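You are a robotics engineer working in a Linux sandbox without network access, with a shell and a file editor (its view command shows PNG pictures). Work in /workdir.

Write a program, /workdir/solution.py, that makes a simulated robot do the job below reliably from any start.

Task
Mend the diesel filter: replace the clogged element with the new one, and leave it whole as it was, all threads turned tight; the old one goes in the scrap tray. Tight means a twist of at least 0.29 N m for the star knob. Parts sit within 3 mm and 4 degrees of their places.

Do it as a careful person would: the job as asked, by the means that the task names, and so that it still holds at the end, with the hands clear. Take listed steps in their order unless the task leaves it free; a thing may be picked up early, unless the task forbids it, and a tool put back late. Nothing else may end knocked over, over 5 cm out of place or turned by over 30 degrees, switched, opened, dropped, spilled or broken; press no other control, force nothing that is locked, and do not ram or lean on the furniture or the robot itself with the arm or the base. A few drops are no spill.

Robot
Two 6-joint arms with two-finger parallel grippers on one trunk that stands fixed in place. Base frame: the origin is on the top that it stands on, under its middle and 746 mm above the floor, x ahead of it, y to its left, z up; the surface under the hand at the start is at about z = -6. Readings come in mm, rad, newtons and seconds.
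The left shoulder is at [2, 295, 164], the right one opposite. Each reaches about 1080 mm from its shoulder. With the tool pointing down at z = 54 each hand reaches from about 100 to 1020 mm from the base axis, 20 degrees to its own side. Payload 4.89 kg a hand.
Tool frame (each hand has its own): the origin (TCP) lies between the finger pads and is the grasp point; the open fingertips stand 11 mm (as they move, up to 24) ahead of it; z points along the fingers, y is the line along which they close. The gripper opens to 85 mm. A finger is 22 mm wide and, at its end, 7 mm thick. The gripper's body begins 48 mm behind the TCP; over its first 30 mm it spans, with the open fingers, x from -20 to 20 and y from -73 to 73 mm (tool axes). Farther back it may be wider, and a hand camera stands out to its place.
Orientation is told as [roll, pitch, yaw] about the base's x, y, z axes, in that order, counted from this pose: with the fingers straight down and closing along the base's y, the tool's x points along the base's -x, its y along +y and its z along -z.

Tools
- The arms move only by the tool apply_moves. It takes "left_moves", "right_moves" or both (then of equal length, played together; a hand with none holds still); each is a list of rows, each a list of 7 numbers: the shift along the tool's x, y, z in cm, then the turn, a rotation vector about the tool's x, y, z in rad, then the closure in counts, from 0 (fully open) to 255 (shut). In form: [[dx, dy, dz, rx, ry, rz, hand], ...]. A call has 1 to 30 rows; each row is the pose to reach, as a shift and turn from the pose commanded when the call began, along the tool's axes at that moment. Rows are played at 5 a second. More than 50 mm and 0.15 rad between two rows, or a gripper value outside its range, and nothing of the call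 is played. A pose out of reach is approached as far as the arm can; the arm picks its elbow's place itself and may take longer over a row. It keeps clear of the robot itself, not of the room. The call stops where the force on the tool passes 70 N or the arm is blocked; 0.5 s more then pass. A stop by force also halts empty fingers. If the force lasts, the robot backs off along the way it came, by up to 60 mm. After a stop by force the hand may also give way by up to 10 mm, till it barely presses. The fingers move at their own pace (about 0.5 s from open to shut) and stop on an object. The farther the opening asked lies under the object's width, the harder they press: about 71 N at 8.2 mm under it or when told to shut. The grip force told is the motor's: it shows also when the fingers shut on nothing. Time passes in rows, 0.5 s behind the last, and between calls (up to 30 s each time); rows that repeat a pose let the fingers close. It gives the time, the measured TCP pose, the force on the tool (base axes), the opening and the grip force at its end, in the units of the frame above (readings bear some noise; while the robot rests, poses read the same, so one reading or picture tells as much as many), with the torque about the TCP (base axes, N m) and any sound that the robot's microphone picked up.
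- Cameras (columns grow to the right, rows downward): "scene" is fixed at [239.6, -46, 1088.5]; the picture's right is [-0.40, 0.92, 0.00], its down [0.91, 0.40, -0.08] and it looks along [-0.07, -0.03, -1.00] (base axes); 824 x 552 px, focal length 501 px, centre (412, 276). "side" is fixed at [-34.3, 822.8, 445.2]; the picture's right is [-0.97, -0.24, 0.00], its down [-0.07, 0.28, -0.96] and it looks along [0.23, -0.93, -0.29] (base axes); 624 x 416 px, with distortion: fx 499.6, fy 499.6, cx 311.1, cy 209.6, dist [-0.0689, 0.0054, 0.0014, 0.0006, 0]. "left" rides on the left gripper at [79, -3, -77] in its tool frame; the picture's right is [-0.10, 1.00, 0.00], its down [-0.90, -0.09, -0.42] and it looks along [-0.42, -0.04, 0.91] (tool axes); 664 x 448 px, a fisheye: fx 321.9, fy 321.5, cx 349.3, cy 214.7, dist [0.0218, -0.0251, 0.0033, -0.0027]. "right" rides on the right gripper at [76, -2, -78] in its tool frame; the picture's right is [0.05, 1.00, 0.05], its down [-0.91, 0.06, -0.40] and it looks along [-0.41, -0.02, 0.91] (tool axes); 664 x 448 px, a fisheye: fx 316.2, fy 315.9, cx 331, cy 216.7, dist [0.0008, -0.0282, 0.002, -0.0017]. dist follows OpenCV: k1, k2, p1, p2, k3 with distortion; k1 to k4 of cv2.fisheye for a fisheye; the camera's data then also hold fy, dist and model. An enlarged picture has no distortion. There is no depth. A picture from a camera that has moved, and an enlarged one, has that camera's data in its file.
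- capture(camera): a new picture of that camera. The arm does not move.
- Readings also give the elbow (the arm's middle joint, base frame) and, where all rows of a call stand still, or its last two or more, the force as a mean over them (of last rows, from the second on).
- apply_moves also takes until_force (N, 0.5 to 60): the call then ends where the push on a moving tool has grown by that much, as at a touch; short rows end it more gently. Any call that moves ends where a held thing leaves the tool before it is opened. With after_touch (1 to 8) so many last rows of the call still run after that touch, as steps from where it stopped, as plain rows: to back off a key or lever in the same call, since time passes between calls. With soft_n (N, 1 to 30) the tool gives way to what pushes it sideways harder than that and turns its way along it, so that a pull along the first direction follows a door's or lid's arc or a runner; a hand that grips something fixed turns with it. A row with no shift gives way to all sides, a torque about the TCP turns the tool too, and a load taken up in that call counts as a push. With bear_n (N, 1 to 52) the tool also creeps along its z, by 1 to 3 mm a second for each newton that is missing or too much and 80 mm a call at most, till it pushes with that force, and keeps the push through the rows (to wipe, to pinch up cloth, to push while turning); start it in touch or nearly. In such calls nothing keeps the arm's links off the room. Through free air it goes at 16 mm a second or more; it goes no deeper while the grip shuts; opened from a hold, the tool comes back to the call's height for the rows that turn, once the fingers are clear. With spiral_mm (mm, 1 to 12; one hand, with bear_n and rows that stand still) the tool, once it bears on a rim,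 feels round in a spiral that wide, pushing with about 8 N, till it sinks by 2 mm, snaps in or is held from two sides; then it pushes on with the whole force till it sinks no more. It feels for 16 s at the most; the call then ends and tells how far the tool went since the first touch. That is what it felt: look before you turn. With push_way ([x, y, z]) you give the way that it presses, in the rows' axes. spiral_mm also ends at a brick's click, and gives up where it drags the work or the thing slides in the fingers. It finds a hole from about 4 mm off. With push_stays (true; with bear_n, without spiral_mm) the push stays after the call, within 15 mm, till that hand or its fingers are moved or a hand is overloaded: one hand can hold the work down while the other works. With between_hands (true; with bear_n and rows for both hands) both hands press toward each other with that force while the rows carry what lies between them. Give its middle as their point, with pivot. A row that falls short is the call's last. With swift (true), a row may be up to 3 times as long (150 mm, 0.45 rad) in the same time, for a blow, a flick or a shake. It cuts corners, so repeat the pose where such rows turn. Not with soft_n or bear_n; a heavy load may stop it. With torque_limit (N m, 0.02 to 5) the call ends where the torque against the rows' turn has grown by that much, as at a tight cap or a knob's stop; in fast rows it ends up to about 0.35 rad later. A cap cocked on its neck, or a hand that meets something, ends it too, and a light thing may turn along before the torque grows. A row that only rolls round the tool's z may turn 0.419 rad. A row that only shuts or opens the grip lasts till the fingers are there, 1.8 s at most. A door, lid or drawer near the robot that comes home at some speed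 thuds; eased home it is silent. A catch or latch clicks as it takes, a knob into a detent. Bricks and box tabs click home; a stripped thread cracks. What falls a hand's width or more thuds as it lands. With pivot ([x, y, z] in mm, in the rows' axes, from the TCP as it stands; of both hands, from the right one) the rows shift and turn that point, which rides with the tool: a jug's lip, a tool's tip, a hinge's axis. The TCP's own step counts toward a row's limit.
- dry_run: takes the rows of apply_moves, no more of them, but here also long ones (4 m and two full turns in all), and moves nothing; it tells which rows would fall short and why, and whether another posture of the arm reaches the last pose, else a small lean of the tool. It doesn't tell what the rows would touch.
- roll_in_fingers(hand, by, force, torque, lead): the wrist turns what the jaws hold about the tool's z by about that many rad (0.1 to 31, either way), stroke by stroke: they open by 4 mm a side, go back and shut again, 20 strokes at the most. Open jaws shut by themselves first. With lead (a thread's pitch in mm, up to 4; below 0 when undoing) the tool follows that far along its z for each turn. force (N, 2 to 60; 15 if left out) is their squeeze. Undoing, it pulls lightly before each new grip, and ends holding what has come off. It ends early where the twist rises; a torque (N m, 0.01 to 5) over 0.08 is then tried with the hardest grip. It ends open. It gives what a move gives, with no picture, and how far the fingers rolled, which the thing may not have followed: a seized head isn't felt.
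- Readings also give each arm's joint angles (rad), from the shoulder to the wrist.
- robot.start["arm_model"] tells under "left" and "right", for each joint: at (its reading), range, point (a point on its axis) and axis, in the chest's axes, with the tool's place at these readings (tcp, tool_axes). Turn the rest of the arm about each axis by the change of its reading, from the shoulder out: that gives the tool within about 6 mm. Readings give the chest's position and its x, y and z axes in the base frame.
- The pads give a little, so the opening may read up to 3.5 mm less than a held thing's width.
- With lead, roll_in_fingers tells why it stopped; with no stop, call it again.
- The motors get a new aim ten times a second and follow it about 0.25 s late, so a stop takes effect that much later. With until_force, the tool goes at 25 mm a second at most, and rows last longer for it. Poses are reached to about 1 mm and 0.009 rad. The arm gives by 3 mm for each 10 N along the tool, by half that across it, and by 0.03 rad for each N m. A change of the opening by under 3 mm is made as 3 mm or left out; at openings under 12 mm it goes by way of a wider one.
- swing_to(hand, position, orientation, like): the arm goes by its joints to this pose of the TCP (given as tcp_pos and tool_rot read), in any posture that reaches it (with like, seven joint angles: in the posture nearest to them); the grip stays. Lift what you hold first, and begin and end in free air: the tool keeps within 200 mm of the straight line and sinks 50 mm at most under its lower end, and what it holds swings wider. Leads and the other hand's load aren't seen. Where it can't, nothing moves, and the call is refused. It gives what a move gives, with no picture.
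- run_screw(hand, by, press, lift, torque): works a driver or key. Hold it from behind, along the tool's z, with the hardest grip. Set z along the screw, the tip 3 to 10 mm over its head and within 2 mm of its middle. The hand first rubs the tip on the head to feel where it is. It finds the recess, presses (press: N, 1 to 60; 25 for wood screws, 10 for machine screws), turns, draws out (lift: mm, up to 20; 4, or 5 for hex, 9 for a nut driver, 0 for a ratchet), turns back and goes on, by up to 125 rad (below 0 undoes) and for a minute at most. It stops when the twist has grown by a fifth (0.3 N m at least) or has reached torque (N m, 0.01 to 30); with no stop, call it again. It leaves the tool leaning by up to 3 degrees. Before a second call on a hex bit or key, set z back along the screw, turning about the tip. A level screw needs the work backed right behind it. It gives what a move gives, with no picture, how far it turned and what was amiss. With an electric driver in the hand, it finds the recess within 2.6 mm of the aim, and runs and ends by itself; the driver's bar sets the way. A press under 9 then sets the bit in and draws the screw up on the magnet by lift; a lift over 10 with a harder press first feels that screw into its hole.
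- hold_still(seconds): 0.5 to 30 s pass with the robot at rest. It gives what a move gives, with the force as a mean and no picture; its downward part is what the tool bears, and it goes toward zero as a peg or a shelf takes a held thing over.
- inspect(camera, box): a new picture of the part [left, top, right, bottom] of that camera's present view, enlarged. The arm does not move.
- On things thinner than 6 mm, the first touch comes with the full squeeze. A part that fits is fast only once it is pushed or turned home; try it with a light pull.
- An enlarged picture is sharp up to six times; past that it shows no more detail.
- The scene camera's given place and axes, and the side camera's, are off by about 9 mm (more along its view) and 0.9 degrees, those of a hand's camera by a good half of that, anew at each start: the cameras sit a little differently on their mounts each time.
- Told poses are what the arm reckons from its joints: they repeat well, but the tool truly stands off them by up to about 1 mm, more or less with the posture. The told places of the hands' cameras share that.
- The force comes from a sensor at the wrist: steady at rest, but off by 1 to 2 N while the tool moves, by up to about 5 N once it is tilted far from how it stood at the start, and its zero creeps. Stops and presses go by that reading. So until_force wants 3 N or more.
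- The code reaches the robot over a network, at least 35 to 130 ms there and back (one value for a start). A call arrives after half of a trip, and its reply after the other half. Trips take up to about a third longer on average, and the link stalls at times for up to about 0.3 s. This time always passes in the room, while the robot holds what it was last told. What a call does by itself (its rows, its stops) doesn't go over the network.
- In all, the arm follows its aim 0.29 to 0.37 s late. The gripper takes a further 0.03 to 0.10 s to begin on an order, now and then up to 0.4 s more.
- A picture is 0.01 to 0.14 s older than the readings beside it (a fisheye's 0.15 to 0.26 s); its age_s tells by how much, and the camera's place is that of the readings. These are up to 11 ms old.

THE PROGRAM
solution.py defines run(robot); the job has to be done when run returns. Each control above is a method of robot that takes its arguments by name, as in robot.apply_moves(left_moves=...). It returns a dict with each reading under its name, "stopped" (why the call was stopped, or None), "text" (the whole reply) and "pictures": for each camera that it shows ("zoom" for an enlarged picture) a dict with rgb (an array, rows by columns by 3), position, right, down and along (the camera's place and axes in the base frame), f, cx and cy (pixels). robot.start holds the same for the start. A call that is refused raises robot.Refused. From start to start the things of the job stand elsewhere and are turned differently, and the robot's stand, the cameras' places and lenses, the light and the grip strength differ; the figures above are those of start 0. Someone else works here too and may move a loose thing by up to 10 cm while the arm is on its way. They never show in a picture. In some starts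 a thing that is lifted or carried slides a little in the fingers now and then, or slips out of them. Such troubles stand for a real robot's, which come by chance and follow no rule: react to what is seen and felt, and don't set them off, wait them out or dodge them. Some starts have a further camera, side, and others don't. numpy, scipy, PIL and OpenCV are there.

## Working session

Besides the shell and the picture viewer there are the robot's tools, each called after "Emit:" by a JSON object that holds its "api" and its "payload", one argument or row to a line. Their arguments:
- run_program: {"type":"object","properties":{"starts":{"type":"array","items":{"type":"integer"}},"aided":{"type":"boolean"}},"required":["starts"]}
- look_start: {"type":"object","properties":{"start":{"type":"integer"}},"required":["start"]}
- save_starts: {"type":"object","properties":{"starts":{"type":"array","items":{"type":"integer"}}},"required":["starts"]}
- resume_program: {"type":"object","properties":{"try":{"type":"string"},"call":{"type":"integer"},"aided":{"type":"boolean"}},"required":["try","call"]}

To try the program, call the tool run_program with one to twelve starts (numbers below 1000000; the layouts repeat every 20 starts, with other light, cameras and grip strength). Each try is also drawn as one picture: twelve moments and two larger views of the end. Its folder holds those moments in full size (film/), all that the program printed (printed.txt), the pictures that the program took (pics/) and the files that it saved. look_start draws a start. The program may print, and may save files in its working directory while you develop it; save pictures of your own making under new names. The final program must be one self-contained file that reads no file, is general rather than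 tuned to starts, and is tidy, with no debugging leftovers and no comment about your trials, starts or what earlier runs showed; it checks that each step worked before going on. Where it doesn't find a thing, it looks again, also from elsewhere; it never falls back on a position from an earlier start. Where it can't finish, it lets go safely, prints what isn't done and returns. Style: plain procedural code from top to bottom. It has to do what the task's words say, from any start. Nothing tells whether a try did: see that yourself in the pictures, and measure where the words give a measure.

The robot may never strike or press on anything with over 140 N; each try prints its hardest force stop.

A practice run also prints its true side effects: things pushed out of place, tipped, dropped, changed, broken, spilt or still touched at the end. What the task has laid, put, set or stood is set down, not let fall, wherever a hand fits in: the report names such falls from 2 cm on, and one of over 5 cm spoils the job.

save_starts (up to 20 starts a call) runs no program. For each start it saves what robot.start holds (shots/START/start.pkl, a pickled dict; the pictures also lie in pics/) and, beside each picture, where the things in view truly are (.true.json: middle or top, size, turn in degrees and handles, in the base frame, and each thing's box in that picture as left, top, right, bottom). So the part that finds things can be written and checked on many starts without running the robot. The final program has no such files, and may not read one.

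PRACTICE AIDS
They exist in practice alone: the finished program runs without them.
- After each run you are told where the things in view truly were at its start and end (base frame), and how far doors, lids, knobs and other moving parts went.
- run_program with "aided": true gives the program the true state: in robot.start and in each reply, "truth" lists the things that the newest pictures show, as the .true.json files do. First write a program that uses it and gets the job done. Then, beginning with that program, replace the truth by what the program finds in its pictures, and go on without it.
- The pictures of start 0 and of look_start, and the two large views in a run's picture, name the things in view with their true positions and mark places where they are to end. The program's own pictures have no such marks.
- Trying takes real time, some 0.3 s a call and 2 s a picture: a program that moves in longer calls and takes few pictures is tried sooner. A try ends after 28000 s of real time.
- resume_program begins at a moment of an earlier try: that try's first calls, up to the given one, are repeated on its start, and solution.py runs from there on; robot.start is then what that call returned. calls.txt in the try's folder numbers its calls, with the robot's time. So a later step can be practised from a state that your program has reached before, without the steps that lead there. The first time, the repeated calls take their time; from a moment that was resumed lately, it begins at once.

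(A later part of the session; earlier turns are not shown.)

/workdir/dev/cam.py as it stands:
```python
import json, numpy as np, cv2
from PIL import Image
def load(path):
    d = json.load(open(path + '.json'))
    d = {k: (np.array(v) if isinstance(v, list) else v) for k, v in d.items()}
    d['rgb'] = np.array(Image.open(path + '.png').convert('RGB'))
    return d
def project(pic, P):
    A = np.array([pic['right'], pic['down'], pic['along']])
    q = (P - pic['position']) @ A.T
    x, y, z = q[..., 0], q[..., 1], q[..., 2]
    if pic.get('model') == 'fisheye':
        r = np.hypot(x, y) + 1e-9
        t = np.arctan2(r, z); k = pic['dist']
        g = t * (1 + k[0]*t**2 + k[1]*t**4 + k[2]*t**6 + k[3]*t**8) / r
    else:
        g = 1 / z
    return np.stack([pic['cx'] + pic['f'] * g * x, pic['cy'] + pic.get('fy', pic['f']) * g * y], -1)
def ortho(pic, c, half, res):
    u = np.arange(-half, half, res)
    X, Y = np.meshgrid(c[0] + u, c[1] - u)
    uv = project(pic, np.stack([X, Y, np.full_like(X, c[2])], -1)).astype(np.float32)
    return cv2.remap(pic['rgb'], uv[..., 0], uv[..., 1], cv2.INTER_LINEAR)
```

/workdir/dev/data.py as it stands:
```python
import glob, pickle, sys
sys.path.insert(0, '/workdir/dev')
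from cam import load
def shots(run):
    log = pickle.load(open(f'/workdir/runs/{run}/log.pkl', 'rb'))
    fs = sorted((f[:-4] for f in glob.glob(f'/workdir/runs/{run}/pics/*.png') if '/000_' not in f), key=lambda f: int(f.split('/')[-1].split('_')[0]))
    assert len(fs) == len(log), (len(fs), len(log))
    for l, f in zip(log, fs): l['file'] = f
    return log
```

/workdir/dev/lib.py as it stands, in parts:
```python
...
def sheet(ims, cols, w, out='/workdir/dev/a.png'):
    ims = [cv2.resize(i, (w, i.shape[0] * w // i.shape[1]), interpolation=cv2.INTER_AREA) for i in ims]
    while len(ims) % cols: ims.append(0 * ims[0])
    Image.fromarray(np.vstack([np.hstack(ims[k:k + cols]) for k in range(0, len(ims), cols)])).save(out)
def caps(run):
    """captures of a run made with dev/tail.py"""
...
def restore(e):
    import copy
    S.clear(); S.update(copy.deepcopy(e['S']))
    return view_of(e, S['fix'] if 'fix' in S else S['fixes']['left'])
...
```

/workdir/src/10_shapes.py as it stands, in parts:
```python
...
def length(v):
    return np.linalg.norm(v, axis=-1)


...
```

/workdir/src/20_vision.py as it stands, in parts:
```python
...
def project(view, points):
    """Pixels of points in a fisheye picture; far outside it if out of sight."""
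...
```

```bash
cd /workdir && cat src/50_handling.py; cat dev/build.sh dev/go.sh dev/resume.py dev/x.py dev/tail.py
```

```text
# ---------------------------------------------------------------- handling parts

# For each part: its width where it is gripped, the opening to come down with, how far under
# its width to shut, and its holds when it stands, lies on its side or lies on its top.
# A hold is the height on the part of the place gripped, and how far that is ahead of the TCP.
GRIPS = {'knob': (39.4, 64, 40, [(16.4, 13.4), (16.4, 11), (16.4, 16.5)]),
         'cover': (35, 64, 40, [(48, 17.8)]),
         'old element': (55.5, 85, 8, [(73, 12.3), (30, 8)]),
         'new element': (55.5, 85, 8, [(73, 12.3), (30, 8)])}
MOST_LEAN = 0.4


def tilt_of(R):
    return np.arctan2(length(R[:2, 2]), R[2, 2])


def rest_of(R):
    """0 for a part that stands or leans, 1 for one on its side, 2 for one on its top."""
    return int(tilt_of(R) > 0.95) + int(tilt_of(R) > 2.3)


def grasp_pose(name, p, R, yaw):
    """The hand's pose to grip a part from above, at about this yaw if the part's tilt allows."""
    rest, holds = rest_of(R), GRIPS[name][3]
    if rest >= len(holds):
        raise Failed(f'the {name} lies so that it cannot be gripped')
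    height, ahead = holds[rest]
    point = p + height * S['scale'] * R[:, 2]
    if np.sin(tilt_of(R)) > np.sin(MOST_LEAN):
        yaw += wrapped(bearing(R[:, 2]) - yaw, 2 * np.pi if rest == 1 else np.pi)
    elif name == 'knob':
        # One lobe bears on one pad and two on the other.
        lobe = bearing(R[:, 0])
        yaw += wrapped(lobe - np.pi / 2 - yaw, LOBE / 2)
        point = point + 0.6 * np.cos(7 * (yaw + np.pi / 2 - lobe)) * toward(yaw + np.pi / 2)
    lean = np.clip(tilt_of(R) - rest * np.pi / 2, -MOST_LEAN, MOST_LEAN)
    tool = turned(lean * unit(np.cross(Z, R[:, 2]))) @ pointing_down(yaw)
    return point - ahead * tool[:, 2], tool


def shut_on(name, p, R):
    """Shut the fingers on a part at this pose and check that they have it."""
    width, opening, squeeze, _ = GRIPS[name]
    set_opening(width * S['scale'] - squeeze)
    if abs(reading('width') - width * S['scale']) > 4:
        play([STILL] * 3)
    if abs(reading('width') - width * S['scale']) > 4:
        set_opening(opening)
        raise Failed(f'the fingers did not close on the {name}')
    tcp, tool = hand_pose()
    S['held'], S['held width'] = name, reading('width')
    S['in hand'] = (p - tcp) @ tool * [1, 0, 1], tool.T @ R


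def let_go():
    name, S['held'] = S['held'], None
    set_opening(GRIPS[name][1])
    if reading('width') < S['opening'] - 5:
        play([STILL] * 3)


def stays_put(name, within):
    """Look at a loose part again; tell whether it is still where it was."""
    before = middle_of(name)
    return see_loose(look(), name, before, 140) and length(middle_of(name) - before) < within


def pick_up(name):
    """Get a loose part into the left hand, gripping it once it is seen between the fingers."""
    shape = SHAPES[name]
    for _ in range(6):
        S['opening'] = GRIPS[name][1]
        find_loose(name)
        over = middle_of(name) + (np.hypot(shape['radius'], shape['height'] / 2) + 32) * Z
        yaw, near = roomy_yaw(over, name), length(within_reach(over) - over) < 55
        if near:
            travel(over, pointing_down(yaw))
            if not stays_put(name, 10):
                continue
        if rest_of(S['places'][name][1]) or not near:
            fetch(name)
        else:
            tcp, tool = grasp_pose(name, *S['places'][name], yaw)
            go(tcp - 30 * tool[:, 2], tool)
            go(tcp, tool, until_force=6)
            if stays_put(name, 4):
                shut_on(name, *S['places'][name])
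        if S['held']:
            return
    raise Failed(f'the {name} does not stay in place')


def grip_seated(name):
    """Grip the uppermost part of the filter."""
    S['opening'] = GRIPS[name][1]
    find_filter()
    tcp, tool = grasp_pose(name, seat_of(name), UPRIGHT, heading(S['housing']))
    go(at_height(tcp, clear_height()), tool)
    go(tcp, tool, until_force=6)
    shut_on(name, seat_of(name), UPRIGHT)


def lift_off():
    """Draw the held part straight up off the stud."""
    tcp, tool = hand_pose()
    go(at_height(tcp, clear_height()), tool, until_force=10)
    S['stack'] = [name for name in S['stack'] if name != S['held']]


def holding_at(place, tool):
    """The hand's pose, near this attitude, that stands the held part upright on a place."""
    p, R = S['in hand']
    tool = turned(unit(np.cross(tool @ R[:, 2], Z)) * tilt_of(tool @ R)) @ tool
    return place - tool @ p, tool


def check_hold():
    if S['hand'] == 'left':
        see_held(look())


def lower_onto(place, tool, push):
    """Lower the held part till it bears; tell whether it does so at the place's height."""
    tcp, tool = holding_at(place, tool)
    touched = hand_pose()[0][2] > tcp[2] + 16 and reach(tcp + 15 * Z, tool, until_force=push)
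    touched = touched or reach(tcp - 8 * Z, tool, step=2, until_force=push)
    if touched and abs(held_pose()[0][2] - place[2]) > 3:
        check_hold()
    return bool(touched) and -7 < held_pose()[0][2] - place[2] < 3.5


def set_down(place):
    """Stand the held part on a place and let it go; tell whether there was ground for it."""
    name = S['held']
    tool = pointing_down(roomy_yaw(place, name))
    travel(*holding_at(place + 45 * Z, tool))
    check_hold()
    go(*holding_at(place + 40 * Z, tool))
    if not lower_onto(place, tool, 5):
        return False
    S['places'][name] = held_pose()
    let_go()
    rise()
    return True


def lay_aside():
    name, tried = S['held'], []
    for _ in range(6):
        spot = free_spot(name, tried)
        tried.append(spot)
        view = without_load(look_down_on(spot, heading(spot)))
        if is_bare(view, spot, SHAPES[name]['radius'] + 10) and set_down(spot):
            return
    raise Failed(f'there is no bare spot for the {name}')


def scrap():
    """Stand the held part in the scrap tray and see that the tray is round it."""
    name = S['held']
    find_tray()
    if not set_down(S['tray']):
        raise Failed(f'the {name} does not reach the floor of the tray')
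    find_tray()
    if length(S['tray'] - S['places'][name][0]) > 50:
        raise Failed(f'the {name} is not in the tray')


def mount():
    """Put the held part over the stud into its seat; the knob goes to the start of its thread."""
    name = S['held']
    push = 12 if name == 'new element' else 6
    for _ in range(3):
        see_held(find_filter())
        tool, place = pointing_down(heading(S['housing'])), seat_of(name) + 7 * Z * (name == 'knob')
        entry = at_height(place, S['table'] + 161 * S['scale'] + 6)
        go(*holding_at(entry + 12 * Z, tool))
        check_hold()
        go(*holding_at(entry, tool))
        if lower_onto(place, tool, push):
            break
        play([STILL] * 3, bear_n=10, spiral_mm=3)
        play([STILL] * 5, bear_n=1)
        if lower_onto(at_height(held_pose()[0], place[2]), tool, push):
            break
        lift_off()
    else:
        raise Failed(f'the {name} does not go into its seat')
    S['stack'] = S['stack'] + [name]
    if name == 'knob':
        twist(2.0, 3, torque_limit=0.2)
    let_go()
    find_filter()


# ---------------------------------------------------------------- help from the right hand

MEETING = np.array([280.0, 60.0, 480.0])
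WAITING = np.array([400.0, 520.0, 520.0])


def make_way():
    """Take the left hand up and aside, and go on with the right."""
    use('left')
    tcp, tool = hand_pose()
    if length(tcp - WAITING) > 10:
        go(at_height(within_reach(tcp), max(tcp[2] + 30, 380)), tool)
        go(WAITING, pointing_down(heading(WAITING)))
    use('right')


def take_over(name):
    """Grip with the left hand the part that the right holds upright, and draw the right away."""
    (p, R), across = held_pose(), bearing(hand_pose()[1][:, 1])
    use('left')
    yaw = heading(p) + wrapped(across - heading(p), np.pi)
    S['opening'] = GRIPS[name][0] * S['scale'] + 16
    tcp, tool = grasp_pose(name, p, R, yaw)
    go(at_height(WAITING, tcp[2] + 45), hand_pose()[1])
    go(tcp + 45 * Z, tool)
    score, *seen = settle(look(), SHAPES[name], p, R, 6, 1)
    if score > 0.5:
        p, R = seen
    tcp, tool = grasp_pose(name, p, R, yaw)
    go(tcp + 30 * Z, tool)
    go(tcp, tool, until_force=6)
    shut_on(name, p, R)
    use('right')
    let_go()
    play([np.append(-back * Z, [0, 0, 0]) for back in (20, 50, 80, 80)])


def pass_upright(name):
    """Turn the part in the right hand upright and pass it to the left hand."""
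    ready = at_height(MEETING, 400), pointing_down(heading(MEETING))
    travel(*ready)
    joints = np.array(reading('joint angles'))
    if rest_of(held_pose()[1]) == 1:
        turn, wrist = -np.pi / 2 * Y, [np.pi / 2, 0, 0]
    else:
        turn, wrist = np.pi * X, [0, -np.pi, 0]
    try:
        swing(*holding_at(MEETING, ready[1] @ turned(turn)), joints + np.append(np.zeros(4), wrist))
        take_over(name)
    finally:
        make_way()
        swing(*ready, joints)


def fetch(name):
    """Have the right hand bring a part that has fallen over or lies beyond the left hand's reach."""
    make_way()
    p, R = S['places'][name]
    ends = middle_of(name) + np.outer([-100, 100], R[:, 2])
    if 'element' in name and rest_of(R) and room_at(ends, name).argmax():
        # The hand's camera comes down beyond the foot.
        turn_end_for_end(name)
    try:
        tcp, tool = grasp_pose(name, *S['places'][name], roomy_yaw(p, name))
        S['opening'] = GRIPS[name][1]
        travel(tcp - 30 * tool[:, 2], tool)
        reach(tcp, tool, step=3, until_force=5)
        shut_on(name, *S['places'][name])
        if rest_of(R):
            pass_upright(name)
        else:
            set_down(free_spot(name, []))
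    finally:
        try:
            if S['held']:
                travel(tcp + 2 * Z, tool)
                let_go()
            park()
        finally:
            use('left')


# ---------------------------------------------------------------- the knob's thread

STROKE = 4.4
TIGHT = 0.29


def grip_knob(wrist):
    """Grip the knob on its stud with the wrist at about this angle; give the view before."""
    S['opening'] = GRIPS['knob'][1]
    tcp, tool = hand_pose()
    pose = None
    if length(tcp - seat_of('knob')) < 45:
        roll(wrapped(yaw_of(tool) - heading(tcp)) - wrist)
        view = look()
        pose = see_filter(view, S['stack']) and see_knob_on_stud(view, S['housing'])
    if not pose or length((pose[0] - tcp)[:2]) > 6:
        view = find_filter()
        pose = see_knob_on_stud(view, S['housing'])
        travel(*grasp_pose('knob', *pose, heading(pose[0]) + wrist))
    go(*grasp_pose('knob', *pose, heading(pose[0]) + wrist))
    shut_on('knob', *pose)
    return view


def turn_knob(angle, step, **options):
    """Turn the held knob about the stud by a step a row, till stopped; above 0 tightens."""
    count = int(np.ceil(abs(angle) / step))
    for done in range(0, count, 30):
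        tcp, tool = hand_pose()
        row = np.append([0, 0, 0], -angle / count * Z @ tool)
        pivot = (at_height(S['housing'], tcp[2]) - tcp) @ tool
        if play([row * (k + 1) for k in range(min(count - done, 30))], pivot=pivot.tolist(), **options):
            return True
    return False


def twist(angle, press, step=0.149, **options):
    """Turn the knob while pressing on it, which keeps the housing from turning along."""
    play([STILL] * 4, bear_n=press)
    stopped = turn_knob(angle, step, bear_n=press, **options)
    play([STILL] * 5, bear_n=1)
    return stopped


def firm_press():
    """As hard a press as the present grip bears without sliding."""
    return float(np.clip(0.55 * reading('grip_force'), 18, 30))


def unscrew():
    """Undo the knob stroke by stroke, till a light pull lifts it."""
    for stroke in range(14):
        grip_knob(-STROKE / 2)
        twist(-STROKE, firm_press() if stroke == 0 else 8)
        tcp, tool = hand_pose()
        if not reach(tcp + 6 * Z, tool, step=1.5, until_force=4):
            return
        let_go()
    raise Failed('the knob does not come off its thread')


def screw_down():
    """Run the knob down its thread till it meets the cover, slowly for the last turns."""
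    for _ in range(14):
        grip_knob(STROKE / 2)
        near = held_pose()[0][2] - seat_of('knob')[2] < 2.5
        stopped = twist(STROKE, *((firm_press(), 0.075) if near else (8,)), torque_limit=0.12)
        let_go()
        if stopped and near:
            return
    raise Failed('the knob does not run down to the cover')


def tighten():
    """Turn the seated knob in small steps till the wrist has twice felt well over the twist asked."""
    screw_down()
    grip_knob(0.0)
    zero, press, twists = reading('wrist_torque')[2], firm_press(), [0.0, 0.0]
    play([STILL] * 4, bear_n=press)
    while sorted(twists)[-2] < 1.45 * TIGHT and len(twists) < 16:
        turn_knob(0.04, 0.04, bear_n=press)
        twists.append(reading('wrist_torque')[2] - zero)
    play([STILL] * 5, bear_n=1)
    let_go()
    knob, _ = see_knob_on_stud(find_filter(), S['housing'])
    if sorted(twists)[-2] < 1.15 * TIGHT or knob[2] - seat_of('knob')[2] > 3:
        raise Failed('the knob does not come tight on the cover')


# ---------------------------------------------------------------- the job

def take(name):
    """Get a part upright into the left hand and lift it, from the filter or from the table."""
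    if name in S['stack']:
        unscrew() if name == 'knob' else grip_seated(name)
    elif not S['held']:
        pick_up(name)
    S['places'].pop(name, None)
    if length((hand_pose()[0] - S['housing'])[:2]) < 60:
        lift_off()
    rise()
    if tilt_of(DOWN @ S['in hand'][1]) > 0.15:
        lay_aside()
        take(name)


def take_off(name):
    """Take a part off the filter and leave it on the table."""
    if name not in S['stack'] and not S['held']:
        find_loose(name)
        if middle_of(name)[2] < S['table'] + 60:
            return
    take(name)
    lay_aside()


def discard(name):
    take(name)
    scrap()


def fit(name):
    take(name)
    mount()


def persist(step, name):
    """Do a step with a part; after a slip or a miss see how things stand and try again."""
    for tries_left in range(5, -1, -1):
        try:
            return step(name)
        except (Failed, S['robot'].Refused) as trouble:
            if not tries_left:
                raise
            print(f'Trying again: {trouble}.')
        if S['held'] in S['stack']:
            let_go()
        if not S['held']:
            set_opening(GRIPS[name][1])
            check_seat(name)


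def get_ready():
    use('right')
    park()
    use('left')
    try:
        survey()
    except Failed:
        survey()


def stand_clear():
    """Set down what is held, and lift the hand away."""
    try:
        if S['held'] in S['stack']:
            let_go()
        elif S['held']:
            lay_aside()
        rise()
    except (Failed, S['robot'].Refused) as trouble:
        print(f'The hand could not get clear: {trouble}.')


def run(robot):
    start = robot.start
    S.update(robot=robot, reply=start, hand='left', hands={}, opening=85, held=None, fix=np.zeros(7),
             scale=1.0, table=-6.0, places={}, stack=['old element', 'cover', 'knob'],
             bases={hand: np.add(start['chest position'], start['arm_model'][hand]['point'][0])
                    for hand in ('left', 'right')})
    steps = [('finding the parts', get_ready),
             ('taking off the knob', persist, take_off, 'knob'),
             ('taking off the cover', persist, take_off, 'cover'),
             ('scrapping the clogged element', persist, discard, 'old element'),
             ('fitting the new element', persist, fit, 'new element'),
             ('fitting the cover', persist, fit, 'cover'),
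             ('fitting the knob', persist, fit, 'knob'),
             ('tightening the knob', tighten)]
    for k, (_, step, *arguments) in enumerate(steps):
        try:
            step(*arguments)
        except (Failed, robot.Refused) as trouble:
            print(f'Stopped: {trouble}. Not done:', ', '.join(rest[0] for rest in steps[k:]))
            break
    else:
        print('The element is replaced and the knob is tight.')
    stand_clear()
#!/bin/bash
# build.sh final | dev [run call] ; EXTRA=file adds an experiment
cd /workdir
cat src/*.py > solution.py
if [ "$1" = dev ]; then
  [ -n "$EXTRA" ] && cat $EXTRA >> solution.py
  cat dev/tail.py >> solution.py
  if [ -n "$2" ]; then echo "_REPLAY = ('$2', $3)" >> solution.py; else echo "_REPLAY = None" >> solution.py; fi
fi
python3 -c "import ast;ast.parse(open('solution.py').read())" && wc -l solution.py
cd /workdir; cat dev/resume.py dev/x.py > dev/xx.py; EXTRA=dev/xx.py dev/build.sh dev


def _resume(robot, run, n):
    """state as of the last capture up to call n, with the present readings"""
    log = pickle.load(open(f'/workdir/runs/{run}/log.pkl', 'rb'))
    e = [e for e in log if e['kind'] == 'capture' and e['n'] <= n][-1]
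    S.update(e['S']); S.update(robot=robot, reply=robot.start, room=np.load(f'/workdir/runs/{run}/room.npy'))
    if 'fix' not in S: S['fix'] = S['fixes']['left']
    S.update(hands={'right': {'aim': None, 'held': None, 'opening': 85}}, aim=hand_pose())
def _yaws():
    look(); a, b = (_D['now'][_N[k]]['yaw'] for k in ('housing', 'knob'))
    return 'plate %d rel %d' % (a, wrapped(b - a, 360))
def run(robot):
    _resume(robot, '017_start31', 38)
    S['stack'] = ['old element', 'cover']
    S['places']['knob'] = np.array([330, -340, 0.]), UPRIGHT
    find_loose('new element')
    take('knob'); lay_aside(); find_loose('knob')


# ======== development wrapper
import sys, pickle, traceback, time, copy, glob, os
np.set_printoptions(precision=2, suppress=True, linewidth=250)
_N = {'housing': 'diesel filter housing', 'old element': 'clogged element', 'new element': 'element', 'cover': 'filter cover', 'knob': 'star knob', 'tray': 'scrap tray'}
_D = {'depth': 0, 'log': [], 'truth': {}, 'n': 0, 'now': {}}
def _say(*a):
    print('%3d %5.0f' % (_D['n'], S['reply']['time_s'] if 'reply' in S else 0), ' ' * _D['depth'], *a, file=_D['out'])
def _true(name):
    t = _D['now'].get(_N[name])
    return np.array([*t['centre'][:2], t['foot_top_z'][0]]) if t else np.full(3, np.nan)
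class _Robot:
    def __init__(self, robot, replay):
        self.robot, self.Refused, self.replay = robot, robot.Refused, replay
        self.start = self.note('start', {}, replay[0]['reply'] if replay else robot.start)
    def note(self, kind, kw, r):
        r = dict(r); light = dict(r)
        light['pictures'] = {k: {a: b for a, b in v.items() if a != 'rgb'} for k, v in r.get('pictures', {}).items()}
        e = {'kind': kind, 'reply': light, 'n': _D['n'], 'label': [f.name for f in traceback.extract_stack() if f.name in _TRACED]}
        if kind == 'capture':
            _D['now'] = {t['name']: t for t in r.get('truth') or []}
            e.update(S=copy.deepcopy({k: v for k, v in S.items() if k not in ('robot', 'room')}), truth=_D['now'], camera=kw['camera'])
        elif kind != 'start':
            h = S['hand']; o = {k: v for k, v in kw.items() if 'moves' not in k and k != 'pivot'} if kind != 'swing_to' else r[h + '_joint angles']
            more = ' | '.join(l for l in r['text'].split('\n') if not l.startswith(('left_', 'right_', 'chest', 'time_s', 'truth')) and 'joints allow' not in l)
            _say('.', len(kw.get(h + '_moves', [])), o or '', r[h + '_tcp_pos'], r[h + '_tool_rot'], 'F', r[h + '_force'], 'Tz', r[h + '_wrist_torque'][2], 'w', r[h + '_width'], r[h + '_grip_force'], more[:260])
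        _D['log'].append(e); r.pop('truth', None)
        return r
    def __getattr__(self, kind):
        def f(**kw):
            _D['n'] += 1
            if _D['n'] < len(self.replay):
                e = self.replay[_D['n']]; assert e['kind'] == kind, ('replay differs', _D['n']); r = e['reply']
                if kind == 'capture':
                    r['pictures'][kw['camera']]['rgb'] = cv2.imread(e['file'])[..., ::-1].copy()
            else:
                r = getattr(self.robot, kind)(**kw)
            return self.note(kind, kw, r)
        return f
def _detail(name, a, r):
    if name == 'see_filter': return S['stack'], r, S['housing'], 'err', S['housing'] - _true('housing')
    if name == 'see_loose': return a[1], r, *((S['places'][a[1]][0], S['places'][a[1]][1][:, 2], 'err', middle_of(a[1]) - _D['now'].get(_N[a[1]], {}).get('centre', np.nan), _D['now'].get(_N[a[1]], {}).get('tilt')) if r else [_D['now'].get(_N[a[1]], {}).get(k) for k in ('centre', 'tilt')])
    if name == 'see_held': return S['held'], r, S['in hand'][0], 'lean', np.degrees(S['in hand'][1][:2, 2]), 'err', (held_pose()[0] - _true(S['held'])) @ hand_pose()[1], _D['now'].get(_N[S['held']], {}).get('tilt')
    if name == 'see_tray': return r, r and S['tray'] - _true('tray')
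    if name == 'see_knob_on_stud': return (r and 'gap %.1f' % (r[0][2] - seat_of('knob')[2]), 'true', _true('knob')[2], 'plate', _D['now'].get(_N['housing'], {}).get('yaw'), 'knob', _D['now'].get(_N['knob'], {}).get('yaw'))
    if name in ('search', 'search_fallen'): return [round(float(f[0]), 2) for f in r],
    if name == 'fit_camera': return r[0][:3], np.degrees(r[0][3:6]), 'f %.4f' % r[0][6], r[1], 'err', r[1] - _true('housing'), 'scale %.4f' % r[3], 'rel %.4f' % (r[3] * 169 / _D['now'].get(_N['housing'], {'size': [np.nan]})['size'][0])
    if name == 'lower_onto': return r, 'gap %.1f' % (held_pose()[0][2] - a[0][2])
    if name in ('free_spot', 'see_plate_turn', 'is_bare'): return r,
_RESULT = 'see_filter see_loose see_held see_tray see_knob_on_stud search search_fallen fit_camera lower_onto free_spot see_plate_turn is_bare'.split()
_TRACED = _RESULT + 'survey calibrate persist take pick_up grip_seated lift_off set_down lay_aside scrap mount grip_knob unscrew screw_down tighten find_filter find_tray find_loose stand_clear fetch take_over pass_upright check_seat park'.split()
def _wrap(name, f):
    def g(*a, **k):
        if name not in _RESULT: _say('>', name, *[x for x in a if isinstance(x, (str, float))])
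        _D['depth'] += 1
        try:
            r = f(*a, **k)
        except BaseException as e:
            if not getattr(e, 'told', 0): _say('!!', name, repr(e)); e.told = 1
            raise
        finally:
            _D['depth'] -= 1
        if name in _RESULT: _say('=', name, *_detail(name, a, r))
        return r
    return g
for _name in _TRACED:
    if _name in globals(): globals()[_name] = _wrap(_name, globals()[_name])
def _recorded(run):
    log = pickle.load(open(f'/workdir/runs/{run}/log.pkl', 'rb'))
    fs = sorted((f for f in glob.glob(f'/workdir/runs/{run}/pics/*.png') if '/000_' not in f), key=lambda f: int(f.split('/')[-1].split('_')[0]))
    caps = [e for e in log if e['kind'] == 'capture']
    for e, f in zip(caps[::-1], fs[::-1]): e['file'] = f
    return log
_run = run
def run(robot):
    _D['out'] = open('out.txt', 'w', buffering=1)
    t = time.process_time()
    try:
        _run(_Robot(robot, _recorded(_REPLAY[0])[:_REPLAY[1] + 1] if _REPLAY else []))
    finally:
        pickle.dump(_D['log'], open('log.pkl', 'wb'))
        if 'room' in S: np.save('room.npy', S['room'])
        print('calls', _D['n'], 'cpu %.0f' % (time.process_time() - t))
```

```bash
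cd /workdir && cat dev/lib.py dev/t3.py dev/ed.py dev/show.sh dev/pic.py; ls runs
```

```text
import glob, sys, pickle, time
sys.path.insert(0, '/workdir/dev')
from data import shots
from cam import load
from PIL import Image
for f in sorted(glob.glob('/workdir/src/*.py')): exec(compile(open(f).read(), f, 'exec'))
np.set_printoptions(precision=2, suppress=True, linewidth=200)
NAMES = {'housing': 'diesel filter housing', 'old element': 'clogged element', 'new element': 'element', 'cover': 'filter cover', 'knob': 'star knob'}
def view_of(l, fix=np.zeros(7)):
    return make_view(load(l['file']), fix, *l['pose'], l['width'])
def true_p(l, name):
    t = l['truth'][NAMES[name]]; p = np.array([*t['centre'][:2], t['foot_top_z'][0]])
    if name == "knob": p -= 1.0 * toward(np.radians(t["yaw"]))
    return p
def draw(view, fits=(), mask=True):
    im = view['picture']['rgb'].copy()
    if mask: im[view['seen'] == 0] = im[view['seen'] == 0] // 2 + np.array([60, 0, 60], np.uint8)
    im = cv2.resize(im, None, fx=2, fy=2, interpolation=cv2.INTER_CUBIC)
    for shape, p, R in fits:
        for u in project(view, placed(outline(shape, p, R, view['eye']), p, R)[0]):
            cv2.circle(im, tuple(int(v) for v in np.rint(u * 2 + 0.5)), 1, (0, 255, 0), -1)
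    return im
def sheet(ims, cols, w, out='/workdir/dev/a.png'):
    ims = [cv2.resize(i, (w, i.shape[0] * w // i.shape[1]), interpolation=cv2.INTER_AREA) for i in ims]
    while len(ims) % cols: ims.append(0 * ims[0])
    Image.fromarray(np.vstack([np.hstack(ims[k:k + cols]) for k in range(0, len(ims), cols)])).save(out)
def caps(run):
    """captures of a run made with dev/tail.py"""
    log = pickle.load(open(f'/workdir/runs/{run}/log.pkl', 'rb'))
    fs = sorted((f[:-4] for f in glob.glob(f'/workdir/runs/{run}/pics/*.png') if '/000_' not in f), key=lambda f: int(f.split('/')[-1].split('_')[0]))
    out = []
    for e in log:
        if e['kind'] != 'capture': r = e['reply']; continue
        h = e['camera']
        e['pose'] = (np.array(r[h + '_tcp_pos'], float), Rotation.from_euler('xyz', r[h + '_tool_rot']).as_matrix() @ DOWN); e['width'] = r[h + '_width']; e['run'] = run
        out.append(e)
    for e, f in zip(out[::-1], fs[::-1]): e['file'] = f
    return [e for e in out if 'file' in e]
def restore(e):
    import copy
    S.clear(); S.update(copy.deepcopy(e['S']))
    return view_of(e, S['fix'] if 'fix' in S else S['fixes']['left'])
def true_scale(L):
    t = next(l['truth'][NAMES['housing']] for l in L if NAMES['housing'] in l['truth'])
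    return sum(t['size']) / (169 + 149 + 161)
exec(open('/workdir/dev/lib.py').read())
ims=[]
for run,ns in (('017_start31',range(33,42)),('012_start31',(110,112,114,116,119,122))):
  for e in caps(run):
    t=e['truth'].get('star knob')
    if not t or e['n'] not in ns: continue
    v=restore(e); sh=SHAPES['knob']; o=np.arange(-140,141,sh['radius']/4); t0=time.time()
    f=search_fallen(v,sh,at_height(t['centre'],S['table'])+[3,2,0]+grid(o,o,[0]).reshape(-1,3))
    g=search(v,sh,at_height(t['centre'],S['table']),100)
    print(e['n'],t['tilt'],'d %.0f'%length(v['eye']-t['centre']),'%.1fs'%(time.time()-t0),np.array([x[0] for x in f]),f and (round(np.degrees(np.arccos(f[0][2][2,2]))),f[0][1]+to_middle(sh,f[0][2])-t['centre']),'upright',g and round(g[0][0],2))
    if e['n'] in (38,41,119,122):
        c=np.array(t['centre']); u=2*project(v,c); h=int(80*v['focal'][0]/length(c-v['eye']))
        ims.append(cv2.resize(draw(v,[(sh,*f[0][1:])])[int(u[1])-h:int(u[1])+h,int(u[0])-h:int(u[0])+h],(380,380)))
sheet(ims,4,380)
import re
def sub(file, old, new, n=1):
    p = '/workdir/' + file; s = open(p).read()
    assert s.count(old) >= 1 and (n is None or s.count(old) == n), (file, s.count(old), old[:70])
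    open(p, 'w').write(s.replace(old, new))
def func(file, name, new):
    """replace (or delete) a top-level function"""
    p = '/workdir/' + file; s = open(p).read()
    m = re.search(r'^def %s\(.*?(?=^\S|\Z)' % name, s[0:], re.S | re.M) and re.search(r'^def %s\([^\n]*\n(?:[ \t][^\n]*\n|\n)*' % name, s, re.M)
    assert m, name
    open(p, 'w').write(s[:m.start()] + (new.strip('\n') + '\n\n\n' if new else '') + s[m.end():])
A, B, C, D, E = ('src/10_shapes.py', 'src/20_vision.py', 'src/30_motion.py', 'src/40_finding.py', 'src/50_handling.py')
#!/bin/bash
# show.sh run from to [width]
awk -v a=$2 -v b=$3 '$1>=a && $1<=b' /workdir/runs/$1/out.txt | sed -e 's/the force on the tool changed by as much as was asked.*/TOUCH/' -e 's/the torque grew by the amount asked.*/TORQUE/' -e 's/ [a-z]* joints allow[^]]*]//' -e 's/stopped in row/row/; s/ (left hand)//; s/until_force/uf/; s/  */ /g; s/, /,/g' | cut -c1-${4:-190}
exec(open('/workdir/dev/lib.py').read())
ns=[int(a) for a in sys.argv[2:]]
sheet([np.array(Image.open(e['file']+'.png').convert('RGB')) for e in caps(sys.argv[1]) if e['n'] in ns],min(len(ns),3),500)
002_start0
003_start0
004_start0
005_start0
006_start1
006_start2
006_start7
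006_start8
007_start8
008_start0
008_start2
008_start3
008_start4
009_start0
010_start0
010_start4
010_start5
010_start8
011_start21
011_start26
011_start29
011_start30
011_start31
011_start32
011_start33
011_start34
012_start31
012_start35
012_start36
012_start37
012_start38
012_start39
012_start42
012_start43
012_start47
012_start53
012_start60
012_start61
013_start36
014_start31
015_start31
016_start31
017_start31
018_start31
```

```bash
cd /workdir && cut -c1-220 runs/018_start31/out.txt | head -80
```

```text
  0   292  > find_loose new element
  1   292   . 4  [370.3, -280.4, 227.2] [0.002, -0.005, -1.374] F [0.6, 0.6, -0.6] Tz 0.0 w 85.2 0.0 
  2   294    = search [0.92]
  2   294   = see_loose new element True [ 370.32 -280.15   -4.9 ] [0. 0. 1.] err [nan nan nan] None
  2   294  > take knob
  2   294   > pick_up knob
  2   294    > find_loose knob
  3   294     . 18  [321.5, -315.1, 227.5] [-0.002, 0.002, 0.743] F [0.6, 0.3, -1.2] Tz 0.0 w 64.4 0.0 
  4   298      = search [0.45, 0.4, 0.37, 0.33, 0.33, 0.33, 0.33, 0.3]
  4   298      = search_fallen [0.93]
  4   298     = see_loose knob True [ 226.67 -395.65   21.14] [-0.06 -0.04 -1.  ] err [nan nan nan] None
  5   298    . 24  [262.4, -368.2, 221.7] [0.002, -0.005, -2.161] F [1.7, 0.5, -0.3] Tz 0.0 w 64.4 0.0 
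  6   306    . 14  [226.2, -396.5, 217.7] [0.002, 0.0, 2.475] F [0.0, 0.6, -0.8] Tz 0.01 w 64.4 0.0 
  7   309    . 5 {'until_force': 8} [226.1, -396.4, 62.6] [0.002, 0.0, 2.475] F [0.1, 0.5, -0.7] Tz 0.01 w 64.4 0.0 
  8   317     = search [0.81]
  8   317    = see_loose knob True [ 226.53 -395.53  -12.73] [0. 0. 1.] err [nan nan nan] None
  9   317    . 3  [226.7, -395.9, 48.1] [0.002, 0.0, 2.674] F [0.7, 0.4, 0.3] Tz 0.01 w 64.4 0.0 
 10   318    . 2 {'until_force': 6} [226.7, -395.7, 18.2] [0.002, 0.0, 2.672] F [0.5, 0.3, -0.3] Tz 0.01 w 64.4 0.1 
 11   320     = search [0.55, 0.51, 0.35, 0.35, 0.32, 0.32, 0.31, 0.26]
 11   320     = search_fallen [0.7, 0.58, 0.51, 0.5, 0.47, 0.39]
 11   320    = see_loose knob True [ 227.03 -394.43  -11.58] [-0.   -0.04  1.  ] err [nan nan nan] None
 12   320    . 1  [226.7, -395.6, 18.5] [0.002, -0.002, 2.672] F [0.7, -0.1, 1.9] Tz 0.01 w 41.2 69.6 
 13   328   . 12  [226.5, -395.3, 223.7] [0.002, -0.002, 2.672] F [1.2, 0.0, -1.3] Tz 0.0 w 41.2 69.6 
 13   331  > lay_aside
 13   331   = free_spot [170.    60.    -4.82]
 14   331   . 22  [200.5, 20.9, 232.6] [-0.001, 0.001, -0.904] F [0.3, -0.5, -1.0] Tz 0.01 w 41.2 69.5 
 15   336   = is_bare True
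 15   336   > set_down
 16   336    . 3  [168.6, 59.4, 222.8] [0.042, 0.018, -0.904] F [0.5, 0.0, -0.9] Tz 0.02 w 41.2 69.7 
 17   338    . 5 {'until_force': 8} [168.9, 59.1, 70.2] [0.042, 0.018, -0.904] F [0.9, 0.0, -0.6] Tz 0.01 w 40.8 69.7 
 18   345    = see_held knob True [-1.6  -1.66 32.12] lean [1.   2.42] err [-0.84  0.78  7.01] 177
 19   345    . 2  [168.9, 60.7, 66.9] [0.042, 0.018, -0.904] F [0.4, 0.6, -1.1] Tz 0.01 w 40.8 69.5 
 20   347     . 2 {'until_force': 5} [169.4, 61.2, 42.3] [0.042, 0.018, -0.904] F [0.3, 0.4, -0.7] Tz 0.01 w 40.8 68.8 
 21   349     . 13 {'until_force': 5} [169.7, 61.1, 19.9] [0.04, 0.017, -0.904] F [0.1, 0.5, 1.6] Tz -0.01 w 40.8 69.5 
 21   352    = lower_onto False gap -7.5
 21   352   = free_spot [ 245.   -230.     -4.82]
 22   352   . 12  [169.2, 61.8, 225.4] [0.042, 0.017, -0.904] F [0.3, 0.5, -1.6] Tz 0.0 w 40.8 69.1 
 23   356   . 10  [267.8, -273.8, 236.3] [-0.001, -0.002, -1.091] F [0.6, 0.3, -0.9] Tz 0.0 w 40.4 66.6 
 24   358   = is_bare True
 24   358   > set_down
 25   358    . 6  [245.8, -228.6, 225.8] [0.04, 0.017, -1.689] F [0.8, 0.5, -1.1] Tz -0.01 w 40.4 66.3 
 26   361    . 5 {'until_force': 8} [246.0, -229.1, 72.5] [0.04, 0.017, -1.688] F [0.4, 0.3, -0.3] Tz 0.0 w 40.4 65.1 
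 27   368    = see_held knob True [-7.54 -1.86 28.68] lean [1.71 2.35] err [0.03 1.16 7.41] 178
 28   368    . 2  [246.9, -223.6, 64.1] [0.04, 0.03, -1.688] F [0.8, 0.3, -1.1] Tz 0.0 w 40.4 65.5 
 29   370     . 2 {'until_force': 5} [246.9, -223.8, 39.5] [0.04, 0.03, -1.688] F [0.0, -0.3, -0.7] Tz 0.01 w 40.4 65.6 
 30   372     . 13 {'until_force': 5} [247.0, -224.0, 19.3] [0.04, 0.028, -1.688] F [0.8, 0.4, 0.2] Tz 0.01 w 40.4 65.6 stopped in row 13 (left hand): the force on the tool changed by as much as was asked; the commanded 
 31   375     = see_held knob True [-7.29 -1.99 28.47] lean [1.72 2.35] err [0.63 1.06 6.48] 178
 31   375    = lower_onto True gap -4.6
 32   375    . 1  [247.0, -224.0, 19.3] [0.04, 0.03, -1.688] F [1.0, 0.0, -0.8] Tz 0.02 w 64.0 0.1 
 33   377    . 11  [247.4, -224.1, 217.9] [0.04, 0.03, -1.688] F [0.3, -0.4, -1.5] Tz -0.01 w 64.0 0.0 
 33   380  > find_loose knob
 34   380   . 2  [246.3, -230.2, 228.3] [-0.003, 0.0, -1.688] F [0.6, -0.2, -1.1] Tz -0.01 w 64.0 0.1 
 35   382    = search [0.38, 0.36, 0.36, 0.36, 0.34, 0.31, 0.3, 0.3]
 35   382    = search_fallen [0.9]
 35   382   = see_loose knob True [ 246.66 -229.02   21.59] [-0.   -0.15 -0.99] err [ 1.65 -0.87  1.27] 180
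```

```bash
cd /workdir && cat > dev/t9.py <<'EOF'
exec(open('/workdir/dev/lib.py').read())
ims=[]
def crop(v,c,half=35):
    u=project(v,c); h=int(half*v['focal'][0]/length(c-v['eye']))
    im=np.pad(v['picture']['rgb'],((200,200),(200,200),(0,0)))
    return cv2.resize(im[int(u[1])+200-h:int(u[1])+200+h,int(u[0])+200-h:int(u[0])+200+h],(300,300),interpolation=cv2.INTER_CUBIC)
for e in caps('018_start31'):
    if e['n'] in (4,8,11,35):
        v=restore(e); ims.append(crop(v,np.array([226.6,-395.6,8]) if e['n']<30 else np.array([246,-229,8.])))
for run in ('010_start0','011_start21','011_start29','012_start35'):
    L=[e for e in caps(run) if 'pick_up' in e['label'] and 'star knob' in e['truth']]
    for e in L[-2:]:
        v=restore(e); ims.append(crop(v,np.array(e['truth']['star knob']['centre'])))
sheet(ims,4,300)
EOF
timeout 200 python3 dev/t9.py
```

```text
(no output)
```

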